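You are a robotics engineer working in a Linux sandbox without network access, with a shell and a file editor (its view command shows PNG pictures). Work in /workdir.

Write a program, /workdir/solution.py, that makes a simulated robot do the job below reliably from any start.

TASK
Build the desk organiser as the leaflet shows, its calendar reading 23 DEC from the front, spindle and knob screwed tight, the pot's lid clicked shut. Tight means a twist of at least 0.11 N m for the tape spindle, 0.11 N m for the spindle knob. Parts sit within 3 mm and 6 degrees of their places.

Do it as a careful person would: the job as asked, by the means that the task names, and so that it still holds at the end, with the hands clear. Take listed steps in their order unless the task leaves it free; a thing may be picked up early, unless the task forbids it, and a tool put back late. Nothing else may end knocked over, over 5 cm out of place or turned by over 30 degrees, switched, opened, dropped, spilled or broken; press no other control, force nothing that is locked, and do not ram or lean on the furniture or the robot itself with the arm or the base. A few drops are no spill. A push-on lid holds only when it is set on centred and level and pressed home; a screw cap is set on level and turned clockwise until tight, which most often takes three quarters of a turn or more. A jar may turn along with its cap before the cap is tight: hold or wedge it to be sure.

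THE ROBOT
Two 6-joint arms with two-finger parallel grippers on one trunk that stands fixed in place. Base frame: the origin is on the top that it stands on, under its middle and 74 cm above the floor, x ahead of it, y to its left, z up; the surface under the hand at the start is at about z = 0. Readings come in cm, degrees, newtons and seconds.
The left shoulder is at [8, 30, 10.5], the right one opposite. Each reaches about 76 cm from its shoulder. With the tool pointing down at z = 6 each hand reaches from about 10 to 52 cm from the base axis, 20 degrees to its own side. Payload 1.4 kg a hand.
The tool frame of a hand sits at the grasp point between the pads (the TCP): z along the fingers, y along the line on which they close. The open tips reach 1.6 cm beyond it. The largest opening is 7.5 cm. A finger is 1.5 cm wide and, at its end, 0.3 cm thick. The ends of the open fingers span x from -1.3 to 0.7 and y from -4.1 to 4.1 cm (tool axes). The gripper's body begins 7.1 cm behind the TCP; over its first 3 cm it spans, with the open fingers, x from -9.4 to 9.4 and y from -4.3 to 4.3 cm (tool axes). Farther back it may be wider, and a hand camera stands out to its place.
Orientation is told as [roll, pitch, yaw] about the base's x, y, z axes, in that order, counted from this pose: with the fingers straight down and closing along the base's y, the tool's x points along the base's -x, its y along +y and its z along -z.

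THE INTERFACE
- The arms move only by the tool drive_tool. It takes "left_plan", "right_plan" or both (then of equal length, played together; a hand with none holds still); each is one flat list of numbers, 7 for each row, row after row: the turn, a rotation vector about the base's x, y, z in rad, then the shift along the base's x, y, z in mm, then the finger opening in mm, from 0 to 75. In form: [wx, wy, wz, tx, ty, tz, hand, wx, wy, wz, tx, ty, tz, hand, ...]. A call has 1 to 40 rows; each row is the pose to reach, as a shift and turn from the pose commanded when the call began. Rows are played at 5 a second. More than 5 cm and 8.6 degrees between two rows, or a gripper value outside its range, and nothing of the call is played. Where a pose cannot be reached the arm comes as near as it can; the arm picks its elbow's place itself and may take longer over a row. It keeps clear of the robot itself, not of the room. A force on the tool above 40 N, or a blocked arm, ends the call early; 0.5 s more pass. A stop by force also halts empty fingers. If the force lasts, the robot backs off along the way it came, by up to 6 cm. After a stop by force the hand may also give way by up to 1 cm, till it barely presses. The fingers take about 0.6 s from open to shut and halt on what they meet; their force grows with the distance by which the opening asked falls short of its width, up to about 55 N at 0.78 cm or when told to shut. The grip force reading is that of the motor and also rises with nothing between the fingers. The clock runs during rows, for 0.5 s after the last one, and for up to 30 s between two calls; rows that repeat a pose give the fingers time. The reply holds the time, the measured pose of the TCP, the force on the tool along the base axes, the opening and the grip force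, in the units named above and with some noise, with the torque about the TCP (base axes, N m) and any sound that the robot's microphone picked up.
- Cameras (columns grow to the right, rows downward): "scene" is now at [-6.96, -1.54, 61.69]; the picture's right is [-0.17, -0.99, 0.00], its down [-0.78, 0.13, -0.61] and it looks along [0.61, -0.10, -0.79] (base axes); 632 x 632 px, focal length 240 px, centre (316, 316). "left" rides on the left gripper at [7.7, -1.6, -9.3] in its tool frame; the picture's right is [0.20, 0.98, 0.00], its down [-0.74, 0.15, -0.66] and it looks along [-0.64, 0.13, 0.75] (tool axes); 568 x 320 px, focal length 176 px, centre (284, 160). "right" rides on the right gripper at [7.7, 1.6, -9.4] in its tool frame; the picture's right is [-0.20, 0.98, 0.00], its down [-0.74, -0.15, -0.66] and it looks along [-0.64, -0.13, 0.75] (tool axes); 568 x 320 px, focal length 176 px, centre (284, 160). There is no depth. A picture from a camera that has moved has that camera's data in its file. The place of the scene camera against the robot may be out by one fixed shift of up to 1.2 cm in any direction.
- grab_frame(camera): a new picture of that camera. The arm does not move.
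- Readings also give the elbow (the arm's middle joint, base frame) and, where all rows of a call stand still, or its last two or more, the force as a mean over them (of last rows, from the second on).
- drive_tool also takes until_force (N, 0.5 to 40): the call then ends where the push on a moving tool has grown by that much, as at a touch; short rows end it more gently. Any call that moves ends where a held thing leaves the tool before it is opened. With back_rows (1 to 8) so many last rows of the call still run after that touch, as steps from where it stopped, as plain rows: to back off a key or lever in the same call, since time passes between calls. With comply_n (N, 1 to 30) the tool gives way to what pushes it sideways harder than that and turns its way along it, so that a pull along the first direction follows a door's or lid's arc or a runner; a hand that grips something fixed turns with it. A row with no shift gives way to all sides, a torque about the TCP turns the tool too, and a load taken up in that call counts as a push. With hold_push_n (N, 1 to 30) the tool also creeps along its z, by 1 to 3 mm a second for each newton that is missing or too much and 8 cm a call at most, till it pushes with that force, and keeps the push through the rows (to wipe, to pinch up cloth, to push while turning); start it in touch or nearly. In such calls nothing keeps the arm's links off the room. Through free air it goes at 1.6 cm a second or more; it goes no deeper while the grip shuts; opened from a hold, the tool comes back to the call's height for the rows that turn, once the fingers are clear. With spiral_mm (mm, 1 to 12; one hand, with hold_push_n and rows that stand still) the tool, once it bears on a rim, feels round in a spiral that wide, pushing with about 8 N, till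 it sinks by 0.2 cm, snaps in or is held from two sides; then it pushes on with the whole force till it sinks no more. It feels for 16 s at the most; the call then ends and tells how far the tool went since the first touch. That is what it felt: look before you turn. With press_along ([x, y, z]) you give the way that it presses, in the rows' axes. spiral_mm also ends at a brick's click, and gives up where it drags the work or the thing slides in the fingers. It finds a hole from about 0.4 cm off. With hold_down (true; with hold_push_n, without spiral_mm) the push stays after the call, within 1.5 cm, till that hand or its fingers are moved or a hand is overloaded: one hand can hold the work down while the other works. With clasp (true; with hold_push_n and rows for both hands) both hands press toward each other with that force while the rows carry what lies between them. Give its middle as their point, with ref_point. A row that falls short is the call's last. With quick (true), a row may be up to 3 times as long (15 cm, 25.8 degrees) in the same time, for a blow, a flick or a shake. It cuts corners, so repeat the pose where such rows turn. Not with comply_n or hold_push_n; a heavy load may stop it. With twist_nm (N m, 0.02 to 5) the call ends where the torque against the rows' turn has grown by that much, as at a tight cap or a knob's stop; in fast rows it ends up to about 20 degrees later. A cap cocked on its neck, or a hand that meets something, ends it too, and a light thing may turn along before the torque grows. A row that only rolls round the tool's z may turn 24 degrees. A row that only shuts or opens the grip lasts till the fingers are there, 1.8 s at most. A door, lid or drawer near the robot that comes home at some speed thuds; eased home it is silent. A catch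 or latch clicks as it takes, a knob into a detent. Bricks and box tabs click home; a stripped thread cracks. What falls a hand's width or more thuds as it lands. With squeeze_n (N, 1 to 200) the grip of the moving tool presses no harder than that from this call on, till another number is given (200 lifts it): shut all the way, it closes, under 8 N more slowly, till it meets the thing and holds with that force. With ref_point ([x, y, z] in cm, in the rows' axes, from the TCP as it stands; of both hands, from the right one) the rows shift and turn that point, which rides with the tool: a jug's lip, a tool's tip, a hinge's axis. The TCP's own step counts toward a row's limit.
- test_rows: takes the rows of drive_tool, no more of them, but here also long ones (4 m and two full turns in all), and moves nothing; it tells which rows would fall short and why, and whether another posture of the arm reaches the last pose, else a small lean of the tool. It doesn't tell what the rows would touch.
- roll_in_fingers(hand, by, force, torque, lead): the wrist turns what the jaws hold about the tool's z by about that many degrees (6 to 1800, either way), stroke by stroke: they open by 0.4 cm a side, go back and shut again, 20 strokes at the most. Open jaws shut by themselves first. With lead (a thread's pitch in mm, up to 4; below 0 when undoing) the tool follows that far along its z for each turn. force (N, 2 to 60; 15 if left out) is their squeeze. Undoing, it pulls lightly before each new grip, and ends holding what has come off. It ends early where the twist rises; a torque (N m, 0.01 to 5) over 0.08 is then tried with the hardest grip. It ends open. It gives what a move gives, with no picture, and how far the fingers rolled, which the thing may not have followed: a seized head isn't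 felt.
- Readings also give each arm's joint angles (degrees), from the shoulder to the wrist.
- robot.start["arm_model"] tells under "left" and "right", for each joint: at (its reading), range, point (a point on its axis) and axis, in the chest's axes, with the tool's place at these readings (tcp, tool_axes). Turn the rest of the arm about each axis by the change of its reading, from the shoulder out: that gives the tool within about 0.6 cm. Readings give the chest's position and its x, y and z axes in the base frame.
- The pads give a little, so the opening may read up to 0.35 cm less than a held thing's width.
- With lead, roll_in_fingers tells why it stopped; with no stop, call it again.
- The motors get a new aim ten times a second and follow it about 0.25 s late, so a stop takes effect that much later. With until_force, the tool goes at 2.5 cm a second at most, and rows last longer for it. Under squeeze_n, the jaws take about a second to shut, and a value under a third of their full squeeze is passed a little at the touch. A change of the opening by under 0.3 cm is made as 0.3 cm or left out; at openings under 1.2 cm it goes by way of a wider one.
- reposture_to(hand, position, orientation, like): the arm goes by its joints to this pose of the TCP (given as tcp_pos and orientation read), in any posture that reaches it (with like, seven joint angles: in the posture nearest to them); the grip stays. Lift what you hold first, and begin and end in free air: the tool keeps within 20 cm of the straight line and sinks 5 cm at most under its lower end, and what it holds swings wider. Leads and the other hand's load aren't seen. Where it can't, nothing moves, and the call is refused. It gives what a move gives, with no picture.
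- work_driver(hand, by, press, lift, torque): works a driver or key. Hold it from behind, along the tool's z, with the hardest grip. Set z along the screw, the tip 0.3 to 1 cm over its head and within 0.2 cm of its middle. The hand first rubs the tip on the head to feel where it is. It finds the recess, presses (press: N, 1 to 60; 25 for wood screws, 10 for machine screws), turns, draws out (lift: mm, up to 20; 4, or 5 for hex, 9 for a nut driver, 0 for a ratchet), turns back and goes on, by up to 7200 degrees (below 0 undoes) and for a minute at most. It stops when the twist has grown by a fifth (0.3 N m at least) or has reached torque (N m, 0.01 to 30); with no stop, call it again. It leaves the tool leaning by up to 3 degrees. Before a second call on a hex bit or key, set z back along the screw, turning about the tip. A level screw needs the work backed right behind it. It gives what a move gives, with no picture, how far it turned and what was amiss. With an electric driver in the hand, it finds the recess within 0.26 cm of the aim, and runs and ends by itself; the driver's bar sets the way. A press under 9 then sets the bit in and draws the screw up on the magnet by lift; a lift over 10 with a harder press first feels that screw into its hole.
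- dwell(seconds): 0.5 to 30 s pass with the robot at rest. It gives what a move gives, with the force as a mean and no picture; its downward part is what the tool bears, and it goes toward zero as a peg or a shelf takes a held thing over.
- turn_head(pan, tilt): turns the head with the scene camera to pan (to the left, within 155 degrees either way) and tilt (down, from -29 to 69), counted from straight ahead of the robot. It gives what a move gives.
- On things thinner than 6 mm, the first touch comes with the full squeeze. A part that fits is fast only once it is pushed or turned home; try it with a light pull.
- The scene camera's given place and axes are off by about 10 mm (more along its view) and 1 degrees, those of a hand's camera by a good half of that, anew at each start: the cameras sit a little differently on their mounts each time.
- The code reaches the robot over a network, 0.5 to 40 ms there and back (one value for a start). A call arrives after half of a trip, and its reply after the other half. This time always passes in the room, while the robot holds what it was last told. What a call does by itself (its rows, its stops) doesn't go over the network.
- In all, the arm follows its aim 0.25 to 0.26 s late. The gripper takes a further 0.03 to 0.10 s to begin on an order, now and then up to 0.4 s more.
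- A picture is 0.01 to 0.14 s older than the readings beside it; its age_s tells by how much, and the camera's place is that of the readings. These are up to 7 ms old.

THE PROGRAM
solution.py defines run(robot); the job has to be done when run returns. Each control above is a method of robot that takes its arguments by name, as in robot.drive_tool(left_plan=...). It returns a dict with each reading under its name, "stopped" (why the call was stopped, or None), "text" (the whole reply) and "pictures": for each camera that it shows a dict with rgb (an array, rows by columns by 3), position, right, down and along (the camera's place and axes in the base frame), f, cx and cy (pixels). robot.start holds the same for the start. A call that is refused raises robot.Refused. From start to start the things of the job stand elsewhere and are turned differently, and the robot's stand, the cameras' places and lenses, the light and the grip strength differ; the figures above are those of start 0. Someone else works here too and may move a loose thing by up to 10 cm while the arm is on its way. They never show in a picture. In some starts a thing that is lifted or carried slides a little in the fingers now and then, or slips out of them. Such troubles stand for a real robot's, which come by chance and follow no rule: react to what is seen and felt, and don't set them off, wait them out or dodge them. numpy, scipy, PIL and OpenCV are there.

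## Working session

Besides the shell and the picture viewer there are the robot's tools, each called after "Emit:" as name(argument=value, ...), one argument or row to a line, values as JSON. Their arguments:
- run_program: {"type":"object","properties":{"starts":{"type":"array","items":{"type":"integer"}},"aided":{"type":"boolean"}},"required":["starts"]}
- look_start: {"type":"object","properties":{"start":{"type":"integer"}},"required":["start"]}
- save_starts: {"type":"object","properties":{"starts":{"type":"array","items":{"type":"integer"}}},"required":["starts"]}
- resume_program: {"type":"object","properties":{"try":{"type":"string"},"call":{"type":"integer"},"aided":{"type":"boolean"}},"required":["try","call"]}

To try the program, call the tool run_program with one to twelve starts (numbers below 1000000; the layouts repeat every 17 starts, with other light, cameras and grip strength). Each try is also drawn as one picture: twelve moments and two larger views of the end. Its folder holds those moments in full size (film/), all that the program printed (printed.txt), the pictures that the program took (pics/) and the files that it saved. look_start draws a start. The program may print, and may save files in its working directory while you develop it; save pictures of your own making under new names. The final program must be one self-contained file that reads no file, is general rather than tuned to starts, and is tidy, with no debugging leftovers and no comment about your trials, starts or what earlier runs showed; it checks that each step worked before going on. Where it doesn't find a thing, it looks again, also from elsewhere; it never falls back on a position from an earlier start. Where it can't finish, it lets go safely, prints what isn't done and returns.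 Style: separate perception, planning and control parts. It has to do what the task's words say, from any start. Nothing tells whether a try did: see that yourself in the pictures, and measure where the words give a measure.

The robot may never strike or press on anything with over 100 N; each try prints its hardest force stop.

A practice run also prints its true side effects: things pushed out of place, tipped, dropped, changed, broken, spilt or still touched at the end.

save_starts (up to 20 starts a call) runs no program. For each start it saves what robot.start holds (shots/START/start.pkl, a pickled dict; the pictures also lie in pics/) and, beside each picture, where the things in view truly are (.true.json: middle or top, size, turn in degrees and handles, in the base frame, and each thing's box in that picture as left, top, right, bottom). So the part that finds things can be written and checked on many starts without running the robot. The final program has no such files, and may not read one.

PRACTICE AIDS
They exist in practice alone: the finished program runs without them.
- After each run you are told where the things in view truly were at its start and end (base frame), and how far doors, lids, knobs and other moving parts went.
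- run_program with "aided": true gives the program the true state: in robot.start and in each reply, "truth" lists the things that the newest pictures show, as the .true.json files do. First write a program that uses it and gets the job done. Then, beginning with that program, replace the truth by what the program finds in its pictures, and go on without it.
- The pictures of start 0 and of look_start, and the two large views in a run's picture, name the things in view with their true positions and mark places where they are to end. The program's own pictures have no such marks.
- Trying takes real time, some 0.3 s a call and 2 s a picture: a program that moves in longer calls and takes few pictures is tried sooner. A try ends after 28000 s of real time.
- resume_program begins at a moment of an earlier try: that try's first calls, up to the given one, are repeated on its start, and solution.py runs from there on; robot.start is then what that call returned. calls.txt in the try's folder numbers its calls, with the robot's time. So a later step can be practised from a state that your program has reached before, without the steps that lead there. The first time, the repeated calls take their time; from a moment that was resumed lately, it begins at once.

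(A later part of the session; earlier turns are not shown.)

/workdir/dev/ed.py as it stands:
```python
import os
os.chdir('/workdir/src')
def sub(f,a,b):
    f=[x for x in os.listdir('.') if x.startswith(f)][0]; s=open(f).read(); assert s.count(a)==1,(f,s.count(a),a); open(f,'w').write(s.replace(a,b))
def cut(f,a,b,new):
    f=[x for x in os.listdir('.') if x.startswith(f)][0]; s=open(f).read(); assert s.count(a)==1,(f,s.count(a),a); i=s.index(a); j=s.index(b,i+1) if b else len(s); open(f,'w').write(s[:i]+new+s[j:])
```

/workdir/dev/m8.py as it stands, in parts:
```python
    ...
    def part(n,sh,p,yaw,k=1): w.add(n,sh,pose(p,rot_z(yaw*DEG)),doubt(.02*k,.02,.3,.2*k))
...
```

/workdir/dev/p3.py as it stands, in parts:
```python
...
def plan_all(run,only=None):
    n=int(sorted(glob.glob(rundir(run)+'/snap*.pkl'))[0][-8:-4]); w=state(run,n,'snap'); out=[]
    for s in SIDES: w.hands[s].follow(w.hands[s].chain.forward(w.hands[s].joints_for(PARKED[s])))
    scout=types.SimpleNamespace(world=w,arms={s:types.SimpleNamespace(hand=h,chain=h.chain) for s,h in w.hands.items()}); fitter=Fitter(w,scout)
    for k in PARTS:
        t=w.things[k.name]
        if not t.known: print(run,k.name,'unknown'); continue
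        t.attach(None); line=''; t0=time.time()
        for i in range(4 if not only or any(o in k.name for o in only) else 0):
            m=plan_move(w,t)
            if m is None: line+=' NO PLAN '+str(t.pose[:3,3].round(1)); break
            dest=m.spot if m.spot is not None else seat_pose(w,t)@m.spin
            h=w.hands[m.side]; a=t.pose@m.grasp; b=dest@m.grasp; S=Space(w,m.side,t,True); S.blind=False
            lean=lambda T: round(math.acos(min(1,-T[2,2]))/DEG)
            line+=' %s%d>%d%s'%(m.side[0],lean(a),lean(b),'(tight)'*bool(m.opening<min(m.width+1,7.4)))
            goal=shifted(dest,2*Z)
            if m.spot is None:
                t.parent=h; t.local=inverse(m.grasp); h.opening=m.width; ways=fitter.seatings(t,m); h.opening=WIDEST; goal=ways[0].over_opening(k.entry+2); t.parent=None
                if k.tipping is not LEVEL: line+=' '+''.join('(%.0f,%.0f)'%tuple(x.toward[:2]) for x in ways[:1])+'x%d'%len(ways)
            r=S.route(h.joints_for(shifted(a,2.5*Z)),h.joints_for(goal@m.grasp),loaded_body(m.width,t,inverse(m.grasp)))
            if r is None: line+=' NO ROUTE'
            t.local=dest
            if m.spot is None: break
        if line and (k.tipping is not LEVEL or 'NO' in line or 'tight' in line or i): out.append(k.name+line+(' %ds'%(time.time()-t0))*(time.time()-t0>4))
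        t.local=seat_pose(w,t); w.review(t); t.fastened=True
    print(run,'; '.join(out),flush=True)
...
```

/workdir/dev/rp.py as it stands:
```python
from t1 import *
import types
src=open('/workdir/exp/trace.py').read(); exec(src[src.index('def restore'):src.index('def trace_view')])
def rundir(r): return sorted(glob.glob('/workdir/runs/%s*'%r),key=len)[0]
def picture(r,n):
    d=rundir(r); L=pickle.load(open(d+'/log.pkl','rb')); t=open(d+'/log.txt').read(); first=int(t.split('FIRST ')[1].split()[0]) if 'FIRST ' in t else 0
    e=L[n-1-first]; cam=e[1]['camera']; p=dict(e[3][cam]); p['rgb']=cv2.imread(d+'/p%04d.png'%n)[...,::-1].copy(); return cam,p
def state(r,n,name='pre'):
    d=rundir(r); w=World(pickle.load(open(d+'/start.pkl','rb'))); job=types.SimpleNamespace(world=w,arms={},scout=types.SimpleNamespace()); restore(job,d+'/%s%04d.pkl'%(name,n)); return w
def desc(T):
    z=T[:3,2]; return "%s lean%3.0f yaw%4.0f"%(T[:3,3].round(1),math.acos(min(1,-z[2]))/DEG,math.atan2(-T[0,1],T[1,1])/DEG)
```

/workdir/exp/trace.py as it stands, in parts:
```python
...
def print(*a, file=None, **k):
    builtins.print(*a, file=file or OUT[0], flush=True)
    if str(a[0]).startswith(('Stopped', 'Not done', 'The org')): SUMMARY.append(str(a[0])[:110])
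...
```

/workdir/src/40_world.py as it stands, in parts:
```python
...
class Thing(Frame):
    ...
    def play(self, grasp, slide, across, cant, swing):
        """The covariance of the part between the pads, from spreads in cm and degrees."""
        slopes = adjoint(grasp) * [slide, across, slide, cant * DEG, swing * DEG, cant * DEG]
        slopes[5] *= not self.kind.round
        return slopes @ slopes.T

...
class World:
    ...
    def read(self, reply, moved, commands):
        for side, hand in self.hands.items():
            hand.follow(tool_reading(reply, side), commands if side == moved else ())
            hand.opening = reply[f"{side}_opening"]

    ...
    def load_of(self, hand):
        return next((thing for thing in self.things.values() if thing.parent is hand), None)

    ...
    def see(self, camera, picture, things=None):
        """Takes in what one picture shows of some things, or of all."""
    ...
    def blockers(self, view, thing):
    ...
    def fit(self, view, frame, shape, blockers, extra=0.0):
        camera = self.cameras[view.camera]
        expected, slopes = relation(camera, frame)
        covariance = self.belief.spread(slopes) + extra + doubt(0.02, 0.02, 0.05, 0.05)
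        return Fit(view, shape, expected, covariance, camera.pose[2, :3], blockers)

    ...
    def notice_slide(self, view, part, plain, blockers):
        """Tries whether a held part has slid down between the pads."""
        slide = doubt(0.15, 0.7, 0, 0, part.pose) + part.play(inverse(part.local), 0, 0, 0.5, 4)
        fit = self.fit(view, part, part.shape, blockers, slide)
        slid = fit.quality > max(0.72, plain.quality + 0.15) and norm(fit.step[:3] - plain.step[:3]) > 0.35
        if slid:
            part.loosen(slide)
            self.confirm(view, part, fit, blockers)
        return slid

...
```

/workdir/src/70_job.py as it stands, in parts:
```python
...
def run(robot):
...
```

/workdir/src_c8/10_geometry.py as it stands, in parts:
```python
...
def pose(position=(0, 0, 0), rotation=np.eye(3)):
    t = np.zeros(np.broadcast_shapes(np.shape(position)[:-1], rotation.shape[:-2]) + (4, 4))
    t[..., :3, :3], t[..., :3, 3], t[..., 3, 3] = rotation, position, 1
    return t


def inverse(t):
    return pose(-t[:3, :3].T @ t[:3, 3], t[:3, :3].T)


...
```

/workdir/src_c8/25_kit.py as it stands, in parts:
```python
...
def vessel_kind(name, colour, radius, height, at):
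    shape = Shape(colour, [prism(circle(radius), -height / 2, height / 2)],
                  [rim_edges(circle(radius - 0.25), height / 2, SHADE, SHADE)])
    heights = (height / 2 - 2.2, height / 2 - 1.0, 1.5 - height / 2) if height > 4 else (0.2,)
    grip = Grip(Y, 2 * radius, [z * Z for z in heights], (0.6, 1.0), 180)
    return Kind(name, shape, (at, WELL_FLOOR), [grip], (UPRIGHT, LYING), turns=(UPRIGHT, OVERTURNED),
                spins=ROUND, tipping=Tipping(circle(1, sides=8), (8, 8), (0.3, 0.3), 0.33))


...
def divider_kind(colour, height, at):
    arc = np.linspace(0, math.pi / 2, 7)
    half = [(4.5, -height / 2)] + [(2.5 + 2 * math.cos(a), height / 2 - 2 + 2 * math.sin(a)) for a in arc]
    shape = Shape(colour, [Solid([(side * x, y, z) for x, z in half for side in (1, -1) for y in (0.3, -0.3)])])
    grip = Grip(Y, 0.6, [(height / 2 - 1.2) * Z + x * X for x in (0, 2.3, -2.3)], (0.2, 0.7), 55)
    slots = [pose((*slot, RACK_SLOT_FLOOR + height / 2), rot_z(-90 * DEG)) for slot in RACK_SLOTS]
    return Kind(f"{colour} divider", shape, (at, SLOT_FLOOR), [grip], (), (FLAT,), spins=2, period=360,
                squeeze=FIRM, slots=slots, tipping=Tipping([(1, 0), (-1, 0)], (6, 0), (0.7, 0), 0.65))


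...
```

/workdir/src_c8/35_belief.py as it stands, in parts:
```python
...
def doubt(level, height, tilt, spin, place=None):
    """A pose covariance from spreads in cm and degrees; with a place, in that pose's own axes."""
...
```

```bash
cd /workdir; sed -n '/^MOVE call 398/,/^MOVE call 432/p' runs/028_start136/log.txt | grep -E "look|held|LAG" | cut -c1-100 | head -8; cd dev; export OMP_NUM_THREADS=1; cat > g10.py <<'EOF'
from rp import *
np.set_printoptions(precision=2,suppress=True,linewidth=200)
# looks at which a held part was not seen: does a wider slide explain them?
for d in sorted(sum((glob.glob('/workdir/runs/%s*'%p) for p in sys.argv[1:]),[])):
    L=open(d+'/log.txt').read().split('\n'); run=d[14:]
    for a,b in zip(L,L[1:]):
        if b.startswith('  held False') and a.startswith('  look'):
            n=int(a.split()[1]); w=state(run,n); cam,p=picture(run,n); t=w.load_of(w.hands[cam])
            v=w.see(cam,p,[w.base]); bl=w.blockers(v,t); f=w.fit(v,t,t.shape,bl); o=''
            for sd in (.7,1.8):
                g=w.fit(v,t,t.shape,bl,doubt(0.15,sd,0,0,t.pose)+t.play(inverse(t.local),0,0,.5,4)); o+=' | %.2f %.0f %s'%(g.quality,g.length,g.step[:3])
            print(run[4:],n,t.name,'q %.2f len %.0f'%(f.quality,f.length),o)
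EOF
python3 g10.py 023 028 | head -50
```

```text
  look 400 right 
  LAG 403 [-0.09 -0.09 -0.45] [ 0.76  0.27 -0.11] margin 12.5
  look 405 right 
  held False True [0. 0. 0. 0. 0. 0.] [ 0.54 -0.28  2.92]
  LAG 406 [-0.05  0.06  1.32] [-1.   -0.63  0.11] margin 17.6
  look 407 right 
  held True True [-0.04 -0.   -1.88  2.25 -1.07  0.  ] [ 0.35 -0.04  0.69]
  LAG 408 [-0.09 -0.03 -0.53] [-0.21  0.13  0.17] margin 18.2
start101 362 pot q 0.64 len 348  | 0.79 350 [ 0.03 -0.05  0.29] | 0.79 350 [ 0.03 -0.05  0.29]
start101 383 lid q 0.74 len 172  | 0.77 171 [-0.05  0.09  0.16] | 0.77 171 [-0.05  0.09  0.16]
start44 375 orange cube q 0.53 len 181  | 0.57 178 [ 0.02  0.01 -0.28] | 0.98 127 [ 0.03  0.01 -1.71]
start44 377 orange cube q 0.57 len 195  | 0.65 177 [ 0.07 -0.02  0.16] | 1.00 104 [-0.    0.03 -1.68]
start93 372 month bar q 0.72 len 122  | 0.73 119 [0.11 0.01 0.07] | 0.75 119 [0.12 0.01 0.06]
start98 112 pink roll q 0.82 len 212  | 0.86 164 [ 0.04 -0.   -0.03] | 0.83 150 [ 0.06 -0.   -0.02]
start98 403 pot q 0.74 len 334  | 0.77 333 [ 0.09  0.11 -0.11] | 0.77 332 [ 0.09  0.11 -0.11]
start98 405 pot q 0.80 len 334  | 0.79 334 [ 0.08  0.11 -0.09] | 0.80 334 [ 0.08  0.12 -0.09]
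start98 411 pot q 0.77 len 266  | 0.76 266 [ 0.03  0.06 -0.03] | 0.77 267 [ 0.04  0.07 -0.04]
start98 423 lid q 0.75 len 156  | 0.75 157 [0.03 0.05 0.06] | 0.75 158 [0.02 0.04 0.06]
start98 440 teal cup q 0.82 len 443  | 0.82 443 [0.05 0.14 0.01] | 0.83 443 [0.05 0.14 0.01]
start98 442 teal cup q 0.83 len 443  | 0.83 443 [0.03 0.13 0.04] | 0.83 444 [0.03 0.13 0.04]
start98 450 teal cup q 0.85 len 381  | 0.85 381 [0.03 0.13 0.04] | 0.84 380 [0.03 0.13 0.04]
start98 480 orange cup q 0.88 len 396  | 0.88 398 [-0.01 -0.01  0.01] | 0.86 398 [-0.01 -0.01  0.01]
start98 488 orange cup q 0.80 len 343  | 0.79 346 [-0.11  0.08  0.05] | 0.77 347 [-0.11  0.08  0.05]
start98 509 yellow cup q 0.91 len 410  | 0.92 410 [-0.03 -0.01 -0.  ] | 0.91 410 [-0.03 -0.01 -0.01]
start98 511 yellow cup q 0.89 len 389  | 0.89 389 [-0.06 -0.02 -0.  ] | 0.88 389 [-0.06 -0.02 -0.01]
start119 132 knob q 0.68 len 102  | 0.70 99 [-0.02 -0.05 -0.08] | 0.73 99 [-0.01 -0.03 -0.06]
start120 385 pot q 0.70 len 308  | 0.81 325 [-0.02 -0.1  -0.17] | 0.82 325 [-0.02 -0.1  -0.17]
start120 390 pot q 0.71 len 277  | 0.69 273 [0.04 0.07 0.02] | 0.70 274 [0.04 0.07 0.02]
start120 501 pot q 0.42 len 349  | 0.51 399 [-0.01 -0.21  0.57] | 0.49 398 [-0.01 -0.21  0.57]
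start120 503 pot q 0.43 len 352  | 0.45 385 [-0.04 -0.23  0.67] | 0.48 399 [-0.02 -0.25  0.63]
start120 509 pot q 0.48 len 167  | 0.54 166 [-0.06 -0.04 -0.35] | 0.48 156 [ 0.05  0.09 -0.56]
start123 456 pot q 0.52 len 366  | 0.56 350 [ 0.01  0.03 -0.18] | 0.52 363 [ 0.07  0.11 -0.01]
start123 458 pot q 0.49 len 351  | 0.47 362 [0.09 0.12 0.02] | 0.44 362 [0.1  0.14 0.06]
start123 468 pot q 0.46 len 354  | 0.47 355 [0.07 0.1  0.04] | 0.46 355 [0.09 0.12 0.1 ]
start126 39 spindle q 0.63 len 163  | 0.87 170 [ 0.11  0.06 -0.39] | 0.46 182 [ 0.28 -0.    0.54]
start126 473 pot q 0.68 len 394  | 0.81 402 [-0.08 -0.06  0.37] | 0.81 399 [-0.08 -0.06  0.37]
start134 402 lid q 0.62 len 167  | 0.66 173 [-0.04  0.1   0.08] | 0.63 173 [-0.04  0.1   0.08]
start134 428 teal cup q 0.72 len 386  | 0.70 386 [ 0.12 -0.06 -0.06] | 0.70 386 [ 0.13 -0.06 -0.06]
start136 405 teal cup q 0.46 len 423  | 0.65 400 [ 0.1   0.09 -2.03] | 0.84 348 [-0.02 -0.04 -2.25]
```

```bash
cd /workdir/dev; cat > e2.py <<'EOF'
from ed import *
cut('40','''        """Tries whether a held part has slid down between the pads."""''','''        if slid:''','''        """Tries whether a held part has slid down between the pads, a little or far."""
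        slides = [doubt(0.15, drop, 0, 0, part.pose) + part.play(inverse(part.local), 0, 0, 0.5, 4) for drop in (0.7, 1.8)]
        fits = [(self.fit(view, part, part.shape, blockers, slide), slide) for slide in slides]
        fit, slide = max(fits, key=lambda row: row[0].quality)
        slid = fit.quality > max(0.72, plain.quality + 0.15) and part.pose[2, :3] @ (fit.step - plain.step)[:3] < -0.35
''')
sub('25','(height / 2 - 2.2, height / 2 - 1.0, 1.5 - height / 2)','(height / 2 - 3.3, height / 2 - 2.2, height / 2 - 1.0, 1.5 - height / 2)')
sub('25','[(height / 2 - 1.2) * Z + x * X for x in (0, 2.3, -2.3)], (0.2, 0.7), 55)','[(height / 2 - 1.9) * Z + x * X for x in (0, 2.3, -2.3)], (0.2, 0.8, 1.4), 55)')
EOF
python3 e2.py; export OMP_NUM_THREADS=1; sed -i "s/line+=' %s%d>%d%s'%(m.side\[0\],lean(a),lean(b),/line+=' %s%d>%d@%.1f%s'%(m.side[0],lean(a),lean(b),m.grasp[2,3]-t.shape.size[2]\/2,/" p3.py; python3 p3.py 028_start{119,120,122,123,125,126,128,132,134} 023_start{87,39,93} | sed 's/teal/t/g; s/orange/o/g; s/yellow/y/g; s/white/w/g; s/divider/D/g; s/ *\(t\|o\) cube[^;]*;//g; s/ month bar[^;]*;//; s/ pot[^;]*;//'
```

```text
028_start119 t D l15>15@-1.7 (-1,0)x1; o D l15>15@-1.7 (-1,0)x2; y D l8>8@-1.7 (-1,0)x2; w D l8>8@-1.7 (1,0)x2; t cup r0>0@-2.7 (1,0)x3; o cup r8>7@-2.7 (1,0)x3; y cup r0>0@-2.7 (1,0)x3
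028_start120 t D l15>15@-1.7 (-1,0)x1; o D l15>15@-1.7 (1,0)x2; y D l7>8@-1.7 (-1,0)x2; w D l7>8@-1.7 (1,0)x2; t cup r25>23@-3.5 r38>52@-2.9 (1,0)x3; o cup r0>0@-2.7 (1,0)x3; y cup r12>8@-2.7 (1,0)x3
028_start122 t D l23>22@-1.7 (-1,0)x2; o D l15>15@-1.7 (1,0)x2; y D l7>7@-1.7 (-1,0)x2; w D l7>7@-1.7 (1,0)x2; t cup r16>15@-3.5 r38>52@-2.9 (1,0)x3; o cup r0>0@-2.7 (1,0)x3; y cup r0>0@-2.7 (1,0)x3
028_start123 t D l23>23@-1.7 (-1,0)x2; o D l15>15@-1.7 (-1,0)x1; y D l7>8@-1.7 (-1,0)x1; w D l7>8@-1.7 (-1,0)x2; t cup r0>0@-2.7 (1,0)x3; o cup r2>0@-2.7 (1,0)x3; y cup r1>0@-2.7 (1,0)x3
028_start125 t D l15>15@-1.7 (-1,0)x1; o D l15>15@-1.7 (-1,0)x2; y D l8>8@-1.7 (-1,0)x1; w D l7>8@-1.7 (1,0)x2; t cup r0>0@-2.7 (1,0)x3; o cup r21>37@-2.8 (1,0)x3; y cup r3>8@-2.7 (1,0)x3
028_start126 t D l15>15@-1.7 (-1,0)x1; o D l8>8@-1.7 (-1,0)x1; y D r45>45@-0.9 (1,0)x2; w D l7>8@-1.7 (1,0)x2; t cup r0>0@-2.7 (1,0)x3; o cup r0>0@-2.7 (1,0)x3; y cup r0>0@-2.7 (1,0)x3
028_start128 t D l23>23@-1.7 (-1,0)x2; o D l15>15@-1.7 (-1,0)x2; y D l7>8@-1.7 (-1,0)x2; w D l0>0@-1.7 (-1,0)x1; t cup r7>7@-2.7 (1,0)x3; o cup r0>0@-2.7 (1,0)x3; y cup r1>0@-2.7 (1,0)x3
028_start132 t D l23>23@-1.7 (-1,0)x2; o D l15>15@-1.7 (-1,0)x2; y D l7>8@-1.7 (-1,0)x1; w D l8>8@-1.7 (1,0)x2; t cup r0>0@-2.7 (1,0)x3; o cup r22>22@-2.7 (1,0)x3; y cup r0>0@-2.7 (1,0)x3
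028_start134 knob r3>23@0.5 r0>0@0.4; t D l15>15@-1.7 (-1,0)x2; o D l7>8@-1.7 (-1,0)x1; y D l8>8@-1.7 (1,0)x2; w D l0>0@-1.7 (-1,0)x2; t cup r6>7@-2.7 (1,0)x3; o cup r15>15@-2.7 (1,0)x3; y cup r0>0@-2.7 (1,0)x3
023_start87 t D l15>15@-1.7 (-1,0)x1; o D l7>8@-1.7 (-1,0)x1; y D l7>8@-1.7 (-1,0)x2; w D l0>0@-1.7 (-1,0)x1; t cup r7>7@-2.7 (1,0)x3; o cup r0>0@-2.7 (1,0)x3; y cup r1>0@-2.7 (1,0)x3
023_start39 t D l15>15@-1.7 (-1,0)x1; o D l15>15@-1.7 (-1,0)x2; y D l7>8@-1.7 (-1,0)x1; w D l7>8@-1.7 (1,0)x2; t cup r0>0@-2.7 (1,0)x3; o cup r0>0@-2.7 (1,0)x3; y cup r0>0@-2.7 (1,0)x3
023_start93 t D l14>15@-1.7 (-1,0)x1; o D l15>15@-1.7 (1,0)x2; y D l7>8@-1.7 (-1,0)x2; w D l0>0@-1.7 (-1,0)x1; t cup r15>15@-2.7 (1,0)x3; o cup r14>30@-2.8 (1,0)x3; y cup r1>0@-2.7 (1,0)x3
```

```bash
cd /workdir; ls; cat mk.sh; cat b.sh; wc -l src/*.py; cp -r src src_c9
```

```text
__pycache__
b.sh
dev
exp
mk.sh
pics
runs
shots
solution.py
src
src_c3
src_c4
src_c5
src_c6
src_c7
src_c8
start0
v
#!/bin/bash
# usage: mk.sh ['python lines appended']  -> development build of solution.py
cd /workdir; ./b.sh src/*.py exp/trace.py; printf '%s\n' "$1" >> solution.py; python3 -m py_compile solution.py
#!/bin/bash
# usage: b.sh files... -> solution.py
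cd /workdir; : > solution.py; first=1
for f in "$@"; do [ $first = 1 ] || printf '\n\n' >> solution.py; first=0; cat $f >> solution.py; done
python3 -m py_compile solution.py
    11 src/00_head.py
   155 src/10_geometry.py
   109 src/20_shapes.py
    45 src/24_gripper.py
   182 src/25_kit.py
   258 src/30_vision.py
   200 src/35_belief.py
   485 src/40_world.py
   182 src/50_routes.py
   203 src/55_moves.py
   154 src/60_arm.py
   443 src/70_job.py
  2427 total
```

```bash
cd /workdir; cat src/70_job.py
```

```text
# ---------------------------------------------------------------------------
# Control: looking round, and handling the parts
# ---------------------------------------------------------------------------

SCREW_SQUEEZE, RUN_DOWN_TWIST, PROOF_TWIST = 32, 0.15, 0.19
MOST_STROKES = 30


class Scout:
    """Takes the pictures. One arm works at a time, while the other waits aside."""

    def __init__(self, robot, world, arms):
        self.robot, self.world, self.arms = robot, world, arms
        self.busy = None

    def use(self, side):
        if self.busy not in (None, side):
            self.arms[self.busy].park()
        self.busy = side
        return self.arms.get(side)

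    def take(self, camera, things=None):
        return self.world.see(camera, self.robot.grab_frame(camera=camera)["pictures"][camera], things)

    def look(self, camera):
        view = self.take(camera)
        if self.world.missing():
            self.world.search(view)
        trace_view(self.world, view)
        return view

    def overlook(self):
        self.use(None)
        self.world.search(self.look("scene"))

    def begin(self):
        """Gets the arms out of the way, takes stock of the table, and lets each hand find its bearings."""
        for side, arm in self.arms.items():
            arm.move(hand_pose(np.r_[arm.hand.pose[:2, 3], 15], 0, 6 * DEG))
            arm.park()
            self.take(side)
        self.overlook()
        for side, arm in self.arms.items():
            self.visit(self.world.base, arm.chain.foot * (1, 0.8, 0) + (22, 0, 2), [], [side])

    def visit(self, thing, target, earlier, sides=SIDES):
        """Looks at a point from close by with an empty hand, and from elsewhere than before."""
        sides = [side for side in sides if not self.world.load_of(self.world.hands[side])]
        side, joints = plan_view(self.world, thing, target, earlier, self.busy, sides)
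        trace("view", thing.name, target, side)
        thing.searched += 3.0 * (np.linalg.norm(self.world.ground - target, axis=1) < 6)
        if side is None:
            earlier.append(target)
            return
        self.use(side).travel(joints, WIDEST)
        self.look(side)
        earlier.append(self.world.cameras[side].pose[:3, 3])

    def watch(self, side, part):
        """Looks how the held part sits in the fingers. A divider shows the hand's camera little but its edge."""
        part.loosen(part.play(inverse(part.local), 0.05, 0.01, 0.3, 1.0))
        if part.kind.slots:
            view = self.take("scene", [self.world.base, part])
            trace_view(self.world, view)
            trace("scene", part.seen == self.world.looks, self.world.base.seen == self.world.looks, difference(part.held, part.local) / [1, 1, 1, DEG, DEG, DEG], seat_error(self.world, part)[0])
        self.look(side)
        trace("held", part.seen == self.world.looks, self.world.base.seen == self.world.looks, difference(part.held, part.local) / [1, 1, 1, DEG, DEG, DEG], seat_error(self.world, part)[0])

    def examine(self, part):
        """Measures a part anew, from several sides."""
        part.unsettle()
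        earlier = []
        while part.known and len(earlier) < 3:
            self.visit(part, part.pose[:3, 3], earlier)
        self.locate(part)

    def locate(self, part):
        """Looks round until the things have been made out, this part above all."""
        world, earlier = self.world, collections.defaultdict(list)
        for _ in range(24):
            thing, target = next_sight(world, part, self.busy)
            if thing is None:
                return
            self.visit(thing, target, earlier[thing])
            if len(earlier[thing]) % 3 == 0:
                thing.doubted()
                if not thing.known:
                    self.overlook()
        if not (world.base.known and part.known and part.sure and part.legible):
            raise Setback(f"the {part.name if world.base.known else 'base'} was not found")


class Seating:
    """Brings a held part down into its seat, or a slot of the rack, by feel. It goes in by one corner, which is
    slid to the well's wall before the rest is let down. Where it meets a rim, it is rubbed into the opening."""

    def __init__(self, scout, part, move, tipping, direction):
        self.scout, self.world, self.arm = scout, scout.world, scout.arms[move.side]
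        self.part, self.spot, self.spin, self.bite = part, move.spot, move.spin, tipping.bite
        self.toward = np.r_[direction, 0.0]
        self.inset = -self.toward * np.r_[tipping.inset, 0]
        self.tilt = rot(np.cross(Z, self.toward * np.r_[tipping.lean, 0] * DEG))
        corners = apply(self.spin, part.shape.corners)
        self.corner = corners[(corners @ self.tilt[2]).argmin()]

    def seat(self):
        return seat_pose(self.world, self.part) if self.spot is None else self.spot

    def place(self, height, shift=0 * Z, tilt=UPRIGHT):
        """The part's pose with its leading corner at a height over the seat."""
        return self.seat() @ shifted(turned(self.spin, tilt, self.corner), shift + height * Z)

    def over_opening(self, height):
        along = self.tilt @ Z * [1, 1, 0] * max(height - self.part.kind.entry - 0.5, 0)
        return self.place(height, self.inset + along, self.tilt)

    def tool(self, place):
        return place @ inverse(self.part.local)

    def merit(self, space):
        """How much room the joints and the gripper have on the way in; zero where there is too little."""
        entry, hand = self.part.kind.entry, self.arm.hand
        places = [self.over_opening(entry + 2.0), self.over_opening(entry + 0.2), self.place(entry + 0.2, 0 * Z, self.tilt)]
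        joints = hand.joints_for(self.tool(np.array(places)))
        gaps = space.gaps(joints, loaded_body(hand.opening, self.part, self.part.local)).min(0)
        margin = hand.margin(joints).min()
        if margin < DEG or gaps.min() < 0.05:
            return 0.0
        return min(margin / (6 * DEG), 1) * np.minimum(gaps + 0.3, 1).prod()

    def height(self):
        """How far the part's lowest point has yet to go."""
        return apply(inverse(self.seat()) @ self.part.pose, self.part.shape.corners)[:, 2].min() - self.corner[2]

    def lower(self, place, aim, enough, speed, sweep):
        """Lowers the part through the poses that place gives for its heights; tells whether it got far enough."""
        axes = self.seat()[:3, :3]
        self.arm.glide(self.tool(place(aim)), speed)
        trace("probe", enough, np.r_[seat_error(self.world, self.part)[0][:2], self.height()])
        for side in (1, -1):
            if self.height() > enough:
                lightly = self.tool(place(max(aim, self.height() - 0.25)))
                self.arm.rub(lightly, sweep * axes[:, 1], side * 0.2 * axes[:, 0])
                self.arm.glide(self.tool(place(aim)), speed)
                trace("rubbed", np.r_[seat_error(self.world, self.part)[0][:2], self.height()])
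        return self.height() <= enough

    def attempt(self, push):
        """One try from above; push is how far the corner is aimed beyond the wall."""
        arm, part, entry, proud = self.arm, self.part, self.part.kind.entry, self.part.kind.proud
        trace("lead", self.toward)
        arm.move(self.tool(self.over_opening(entry + 0.5)), 0.8)
        self.scout.watch(arm.side, part)
        arm.settle(self.tool(self.over_opening(entry + 0.4)), 0.07, apply(part.local, self.corner[2] * Z), 0.3)
        depth, enough = max(entry - 0.6, proud - 0.15), max(entry - 0.55 * self.bite, proud + 0.2)
        down = self.lower(self.over_opening, depth, enough, 0.15, 0.35)
        if down and self.toward.any():
            arm.glide(self.tool(self.place(depth, push * self.toward, self.tilt)), 0.2)
            arm.glide(self.tool(self.place(depth, push * self.toward)), 0.15)
            trace("slid", np.r_[seat_error(self.world, self.part)[0][:2], self.height()])
        home = proud + np.clip(entry - proud - 0.3, 0.25, 0.35)
        if down and (depth > proud or self.toward.any()):
            down = self.lower(self.place, proud - 0.15, home - 0.05, 0.3, 0.25)
        arm.hand.strain()
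        self.scout.watch(arm.side, part)
        trace("down", down, np.r_[seat_error(self.world, self.part)[0][:2], self.height()])
        if down and difference(self.seat(), part.pose)[2] < home + 0.03:
            return True
        part.loosen(part.play(inverse(part.local), 0.12, 0.01, 0.3, 1.5))
        arm.move(shifted(arm.hand.pose, (entry + 0.3 - self.height()) * Z), 0.5)
        return False


class Fitter:
    """Picks parts up, puts them down and fastens them, and checks each of these steps."""

    def __init__(self, world, scout):
        self.world, self.scout = world, scout
        self.outlooks = []

    def grip(self, part, move):
        arm, planned = self.scout.use(move.side), part.pose
        tool = planned @ move.grasp
        lift = way_out_length(part, planned, tool) * way_out(tool)
        arm.travel(arm.hand.joints_for(shifted(tool, lift)), move.opening)
        scene = {thing: thing.pose[:3, 3] for thing in self.world.known()}
        self.scout.look(arm.side)
        shift = difference(planned, part.pose)
        trace("pick", part.name, "seen", part.seen == self.world.looks, shift[:3], shift[3:] / DEG)
        if norm(shift[3:]) > 15 * DEG or any(not t.known or norm(t.pose[:3, 3] - at) > 1.2 for t, at in scene.items()):
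            raise Setback("something has moved")
        screened = self.world.hidden_share(arm.side, arm.hand.pose, planned[:3, 3], move.opening, part) > 0.6
        if part.seen < self.world.looks - screened:
            part.sure = False
            raise Setback(f"the {part.name} was not made out")
        tool = part.pose @ move.grasp
        arm.settle(shifted(tool, lift), 0.3)
        arm.move(shifted(tool, 0.1 * Z), 1.0)
        arm.settle(tool, 0.15)
        arm.grip(part.kind.squeeze)
        trace("gripped", arm.hand.opening, move.width)
        if not -0.5 < arm.hand.opening - move.width < 0.3:
            arm.withdraw(part, move.opening)
            part.unsettle()
            raise Setback(f"the fingers missed the {part.name}")
        return arm

    def pick(self, part, move):
        arm = self.grip(part, move)
        self.world.grasped(part, arm.hand, move.grasp)
        trace("grasped", setattr(part, "held", part.local))
        arm.snapped = False
        arm.move(shifted(arm.hand.pose, 2.5 * Z), 0.8)

    def carry(self, part, move, goal):
        """Brings the held part to a pose in the air; the plan must still hold when it is there."""
        arm = self.scout.use(move.side)
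        arm.travel(arm.hand.joints_for(goal @ inverse(part.local)))
        scene = {thing: thing.pose[:3, 3] for thing in self.world.known() if thing is not part}
        self.scout.watch(arm.side, part)
        if self.world.base.misses:
            self.scout.look("scene")
        if self.world.base.misses or any(not thing.known or norm(thing.pose[:3, 3] - at) > 1.2 for thing, at in scene.items()):
            raise Setback("something has moved")
        slide = difference(move.grasp, inverse(part.local))
        if norm(slide[:3]) > 0.45 or norm(slide[3:]) > 6 * DEG:
            raise Setback(f"the {part.name} has slid in the fingers")
        return arm

    def let_go(self, arm, part, opening, seated=False):
        arm.ease()
        if seated:
            self.world.lodge(part)
        else:
            part.detach()
            part.loosen(part.play(np.eye(4), 0.08, 0.08, 1.0, 1.0))
        arm.withdraw(part, opening)
        self.scout.look(arm.side)
        part.sure = part.seen == self.world.looks
        trace("released", part.sure, seat_error(self.world, part)[0], seat_error(self.world, part)[1] / DEG)

    def set_down(self, part, move):
        if part.kind.slots:
            return self.let_go(self.insert(part, move), part, move.opening)
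        arm = self.carry(part, move, shifted(move.spot, 2 * Z))
        arm.move(shifted(move.spot, 0.4 * Z) @ inverse(part.local), 0.8)
        arm.glide(shifted(move.spot, -0.1 * Z) @ inverse(part.local), 0.2)
        self.let_go(arm, part, move.opening)

    def put_back(self, part):
        """Returns a held part to where it was taken; failing that, lowers it where it is."""
        side = next(side for side in SIDES if self.world.hands[side] is part.holder)
        move = Move(side, inverse(part.local), part.held_width, part.held_width + 2 * PICK_GAP, np.eye(4), part.origin)
        try:
            self.set_down(part, move)
        except Setback:
            if part.holder:
                arm, height = self.scout.arms[side], apply(part.pose, part.shape.corners)[:, 2].min()
                arm.glide(shifted(arm.hand.pose, -height * Z), 0.5, arm.FREE_LEAN, until_force=12)
                self.let_go(arm, part, move.opening)

    def seatings(self, part, move):
        """The ways to bring the held part into its seat, the roomiest first."""
        space, tipping = Space(self.world, move.side, part, alone=True), part.kind.tipping
        ways = [Seating(self.scout, part, move, tipping, direction) for direction in tipping.directions]
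        merits = np.array([way.merit(space) / (1 + rank / 6) for rank, way in enumerate(ways)])
        trace("merits", merits)
        return [ways[i] for i in np.argsort(-merits)[:3] if merits[i]] or [Seating(self.scout, part, move, LEVEL, (0, 0))]

    def insert(self, part, move):
        """Sets the held part into its well or slot, or on its stud."""
        ways, above = self.seatings(part, move), part.kind.entry + 2.0
        arm = self.carry(part, move, ways[0].over_opening(above))
        for way, push in zip(itertools.cycle(ways), (0.3, 0.4, 0.3, 0.6)):
            if way.attempt(push):
                return arm
        arm.move(way.tool(way.over_opening(above)), 0.8)
        raise Setback(f"the {part.name} did not go in")

    def stroke(self, arm, part, grasp, proof):
        """Turns the gripped part clockwise; tells whether the twist rose, and how far it went."""
        before, path = arm.hand.pose, screw_stroke(self.world, arm.side, part, grasp, -1)
        if proof:
            free = arm.play(path[:13], 3.0, 4 * DEG, twist_nm=PROOF_TWIST)
        else:
            free = arm.play(path, 3.0, 8 * DEG, twist_nm=RUN_DOWN_TWIST)
        angle = -yaw_of(arm.hand.pose @ inverse(before)) % (2 * math.pi)
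        angle = angle if angle < 300 * DEG else 0.0
        part.local = shifted(part.local, -PITCH * angle / (2 * math.pi) * Z)
        part.loosen(doubt(0.01, 0.04, 0.1, 0))
        self.world.base.loosen(doubt(0.1, 0, 0, 0.6))
        trace("turned", angle / DEG, free, arm.hand.joints[5] / DEG)
        return not free

    def run_down(self, arm, part, move):
        """Turns the gripped part down its stud, stroke by stroke, and proves it with a harder twist."""
        grasp, proof = inverse(part.pose) @ arm.hand.pose, False
        self.world.lodge(part)
        for _ in range(MOST_STROKES):
            stiff = self.stroke(arm, part, grasp, proof)
            if proof and stiff:
                part.fastened = True
                return
            grasp, proof, arm.opening = move.grasp, stiff, move.opening
            back = screw_stroke(self.world, arm.side, part, grasp, 1)
            arm.play(back[:14] if proof else back, 4.0, 24 * DEG, pause=True, quick=True)
            arm.relax()
            self.scout.look(arm.side)
            trace("stroke", part.seen == self.world.looks, seat_error(self.world, part)[0], self.world.base.pose[:3, 3], yaw_of(self.world.base.pose) / DEG)
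            arm.grip(SCREW_SQUEEZE)
            if abs(arm.hand.opening - move.width) > 0.4:
                part.unsettle()
                raise Setback(f"the {part.name} is not on its stud")

    def screw(self, arm, part, move):
        arm.ease()
        try:
            self.run_down(arm, part, move)
        finally:
            arm.withdraw(part, move.opening)
            self.scout.look(arm.side)
        trace("screwed", part.seen == self.world.looks, seat_error(self.world, part)[0], seat_error(self.world, part)[1] / DEG)

    def click(self, arm, part, move):
        """Presses the gripped lid down until it is heard to snap home."""
        arm.grip(FIRM)
        for depth in (2.5, 4.0):
            if not arm.snapped:
                arm.press(arm.hand.pose, depth, 32)
        part.fastened = arm.snapped
        self.let_go(arm, part, move.opening, True)

    def reconsider(self, part):
        """With no move in sight: empties the hand, and looks anew at the part and at its seat."""
        if part.holder:
            self.put_back(part)
        for place in (part.pose, seat_pose(self.world, part)):
            self.scout.visit(self.world.base, place[:3, 3], self.outlooks)

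    def perform(self, part, move):
        fasten = self.screw if part.kind.fastening == "screw" else self.click
        if part.seated:
            return fasten(self.grip(part, move), part, move)
        if not part.holder:
            self.pick(part, move)
        if move.spot is not None:
            self.set_down(part, move)
        elif part.kind.fastening:
            fasten(self.insert(part, move), part, move)
        else:
            self.let_go(self.insert(part, move), part, move.width + 2 * RELEASE_GAP, True)

    def advance(self, part):
        """Takes the part one step nearer to being in its seat and fast."""
        world = self.world
        self.scout.locate(part)
        world.review(part)
        if not (part.holder or part.seated) and norm(seat_error(world, part)[0]) < 1.5:
            self.scout.examine(part)
            world.review(part)
        if part.done:
            return
        move = plan_move(world, part)
        if move is None:
            self.reconsider(part)
            raise Setback(f"there is no way to take the {part.name} to its place")
        trace_move(self, part, move)
        try:
            self.perform(part, move)
        except Setback:
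            part.failures.append(world.hands[move.side].pose)
            raise


# ---------------------------------------------------------------------------
# The job
# ---------------------------------------------------------------------------

ROUNDS_A_PART = 12


class Job:
    def __init__(self, robot):
        self.world = World(robot.start)
        self.arms = {side: Arm(robot, self.world, side) for side in SIDES}
        self.scout = Scout(robot, self.world, self.arms)
        self.fitter = Fitter(self.world, self.scout)
        self.parts = [self.world.things[kind.name] for kind in PARTS]
        self.rounds, self.trouble = collections.Counter(), "it did not stay in its place"

    def next_part(self):
        """The part in hand, else the first one in the leaflet's order that is not done."""
        return min((part for part in self.parts if not part.done), key=lambda part: not part.holder, default=None)

    def review(self):
        for part in self.parts:
            if part.known and part.seated:
                self.world.review(part)

    def work_on(self, part):
        """One round of work on a part. After a setback the next round begins from what is then known."""
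        self.rounds[part] += 1
        if self.rounds[part] > ROUNDS_A_PART:
            raise Setback(f"the {part.name} could not be fitted ({self.trouble})")
        try:
            self.fitter.advance(part)
        except Setback as setback:
            self.trouble = setback
            trace("SETBACK", setback)
        self.review()

    def inspect(self):
        """Looks over the organiser once more, and checks each part's seat."""
        earlier = []
        for x in (-10, 0, 10):
            self.scout.visit(self.world.base, apply(self.world.base.pose, (x, 0, 4)), earlier)
        self.review()
        trace("final", *[(part.name, part.seen > self.world.looks - 3, seat_error(self.world, part)[0], round(seat_error(self.world, part)[1] / DEG, 1)) for part in self.parts])

    def assemble(self):
        while part := self.next_part():
            self.work_on(part)
            if not self.next_part():
                self.inspect()

    def finish(self):
        """Empties the hands and takes them away."""
        for part in self.parts:
            if part.holder:
                self.fitter.put_back(part)
        self.scout.use(None)


def run(robot):
    job = Job(robot)
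    for stage in ((job.scout.begin, job.assemble), (job.finish,)):
        try:
            for step in stage:
                step()
        except (Setback, robot.Refused) as trouble:
            print(f"Stopped: {trouble}.")
    undone = [part.name for part in job.parts if not part.done]
    print(f"Not done: {', '.join(undone)}." if undone else "The organiser is built.")
```

```bash
cd /workdir; cat exp/trace.py; ./mk.sh 'CLOCK=2000; MAXSET=10'; tail -3 solution.py
```

```text
# ---- development only ----
import pickle, time, os
np.set_printoptions(precision=2, suppress=True, linewidth=200)
T0 = time.process_time(); NCALL = [0]; JOB = [None]; WALL = collections.Counter()
_init = Job.__init__
def init(self, robot):
    _init(self, robot); JOB[0] = self
    if ONLY: self.parts = [p for p in self.parts if any(o in p.name for o in ONLY)]
class DevStop(BaseException): pass
RUBS = [0]
Job.__init__ = init
import sys, builtins
OUT = [open('log.txt', 'w'), sys.stdout]; SUMMARY = []
def print(*a, file=None, **k):
    builtins.print(*a, file=file or OUT[0], flush=True)
    if str(a[0]).startswith(('Stopped', 'Not done', 'The org')): SUMMARY.append(str(a[0])[:110])
def trace(*a):
    RUBS[0] += a[0] == 'rubbed'
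    if a[0] == 'SETBACK':
        SUMMARY.append("%d %s" % (NCALL[0], str(a[1]).replace("the ", "")[:45]))
        if len(SUMMARY) > MAXSET: raise DevStop
    print(' ', *[round(float(x), 2) if isinstance(x, (float, np.floating)) else x for x in a])
def desc(T):
    z = T[:3, 2]; return '%s lean%.0f yaw%.0f' % (T[:3, 3].round(1), math.acos(min(1, -z[2])) / DEG, math.atan2(-T[0, 1], T[1, 1]) / DEG)
def trace_move(job, part, m):
    dest = m.spot if m.spot is not None else seat_pose(job.world, part) @ m.spin
    print('MOVE call %d cpu %d %s %s %s -> %s %s' % (NCALL[0], time.process_time() - T0, part.name, m.side, desc(part.pose @ m.grasp), desc(dest @ m.grasp), 'seat' if m.spot is None else 'spot'), flush=True)
    snapshot(JOB[0])
def snapshot(job, name='snap'):
    w = job.world; S = dict(cov=w.belief.covariance, busy=job.scout.busy, world={k: getattr(w, k) for k in ('mounts', 'whites', 'looks')}, members=[], arms={s: (a.command, a.opening) for s, a in job.arms.items()})
    for m in w.belief.members:
        d = {k: v for k, v in m.__dict__.items() if k not in ('belief', 'kind', 'shape', 'chain', 'parent')}
        if hasattr(m, 'parent'): d['parent'] = None if m.parent is None else w.belief.members.index(m.parent)
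        S['members'].append(d)
    pickle.dump(S, open(name + '%04d.pkl' % NCALL[0], 'wb'))
def restore(job, path):
    S = pickle.load(open(path, 'rb')); w = job.world; w.belief.covariance = S['cov']; job.scout.busy = S['busy']; w.__dict__.update(S['world'])
    for m, d in zip(w.belief.members, S['members']):
        if 'known' in d: d['placed'] = d.pop('known')
        if 'joints' in d: d.setdefault('reading', d['joints'])
        m.__dict__.update(d)
        if d.get('parent') is not None: m.parent = w.belief.members[d['parent']]
    for s, a in job.arms.items(): a.command, a.opening = S['arms'][s]
def trace_view(w, v):
    k = 2; a = cv2.resize((255 * (v.rgb / 255.) ** .75).astype('u1'), None, fx=k, fy=k, interpolation=cv2.INTER_CUBIC); C = w.cameras[v.camera].pose
    for t in w.known():
        P = inverse(C) @ t.pose
        if not v.shows(apply(P, t.shape.edges[::8, :3])).any(): continue
        pr = EdgeProbe(v, t.shape, P, C[2, :3], w.blockers(v, t))
        for x, y in v.project(apply(P, pr.local)): cv2.circle(a, (int((x + .5) * k * 4), int((y + .5) * k * 4)), 3, (0, 255, 0) if t.seen == w.looks else (255, 0, 0), -1, cv2.LINE_AA, 2)
    cv2.imwrite('o%04d.jpg' % NCALL[0], (a if v.camera == 'scene' else a[::-1, ::-1])[..., ::-1])
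    odd = [t.name + ('' if t.known else ':missing') + ('' if t.sure or not t.known else '?') + ('' if t.legible else ':illegible') for t in w.things.values() if not t.fixture and not (t.sure and t.legible) or not t.known]
    print('  look', NCALL[0], v.camera, ', '.join(odd), flush=True)
class Spy:
    def __init__(s, robot): s.robot = robot; s.start = robot.start; s.Refused = robot.Refused; s.log = []; s.clock = 0
    def __getattr__(s, name):
        def call(**kw):
            t = time.time(); r = getattr(s.robot, name)(**kw); NCALL[0] += 1; WALL[name] += time.time() - t
            if name == 'grab_frame' and JOB[0]: snapshot(JOB[0], 'pre')
            cv2.imwrite('p%04d.png' % NCALL[0], list(r['pictures'].values())[0]['rgb'][..., ::-1]) if name == 'grab_frame' else None
            s.log.append((name, kw, {k: v for k, v in r.items() if k != 'pictures'}, {c: {k: v for k, v in p.items() if k != 'rgb'} for c, p in r.get('pictures', {}).items()}))
            if name != 'grab_frame':
                s.clock = r['clock']
                if s.clock > CLOCK: raise DevStop
                keys = ('clock', 'left', 'right', 'chest', 'head pan', 'stops so far')
                extra = [l for l in r['text'].split('\n') if l.strip() and not l.startswith(keys)]
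                side = kw.get('hand') or ('left' if 'left_plan' in kw else 'right')
                if extra or r['stopped'] or VERBOSE: print('   >', NCALL[0], name, {k: v for k, v in kw.items() if 'plan' not in k}, 't', r['clock'], 'F', r.get(side + '_wrist_force'), 'grip', r.get(side + '_opening'), r.get(side + '_gripper_force'), 'STOP' if r['stopped'] else '', extra, flush=True)
            return r
        return call
VERBOSE = False; RESUME = None; ONLY = None; CLOCK = 1700; MAXSET = 8; HOOK = None
real_run = run
def run(robot):
    spy = Spy(robot)
    try:
        if RESUME:
            NCALL[0] = int(RESUME[-8:-4]); print('FIRST', NCALL[0]); spy.start = pickle.load(open(os.path.dirname(RESUME) + '/start.pkl', 'rb'))
            Scout.begin = lambda self: restore(JOB[0], RESUME)
        pickle.dump(spy.start, open('start.pkl', 'wb'))
        if HOOK: job = Job(spy); job.scout.begin(); return HOOK(job)
        real_run(spy)
    except DevStop: SUMMARY.append('DEVSTOP')
    except Exception as e:
        import traceback; traceback.print_exc(file=OUT[0]); SUMMARY.append('EXCEPTION %r' % e)
    finally:
        pickle.dump(spy.log, open('log.pkl', 'wb')); print('calls', NCALL[0], 'cpu', time.process_time() - T0, {k: round(v) for k, v in WALL.items()}, file=OUT[0])
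        builtins.print('calls %d t %d rubs %d; ' % (NCALL[0], spy.clock, RUBS[0]) + '; '.join(SUMMARY)[-500:])
def trace_lag(arm):
    lag = difference(arm.chain.forward(arm.hand.joints), arm.chain.forward(arm.command))
    if norm(lag[:3]) > 0.45: print('  LAG', NCALL[0], lag[:3], lag[3:] / DEG, 'margin %.1f' % (arm.hand.margin(arm.hand.joints) / DEG))
    lag = difference(arm.chain.forward(arm.hand.joints), arm.chain.forward(arm.command))
    if norm(lag[:3]) > 0.45: print('  LAG', NCALL[0], lag[:3], lag[3:] / DEG, 'margin %.1f' % (arm.hand.margin(arm.hand.joints) / DEG))
CLOCK=2000; MAXSET=10
```

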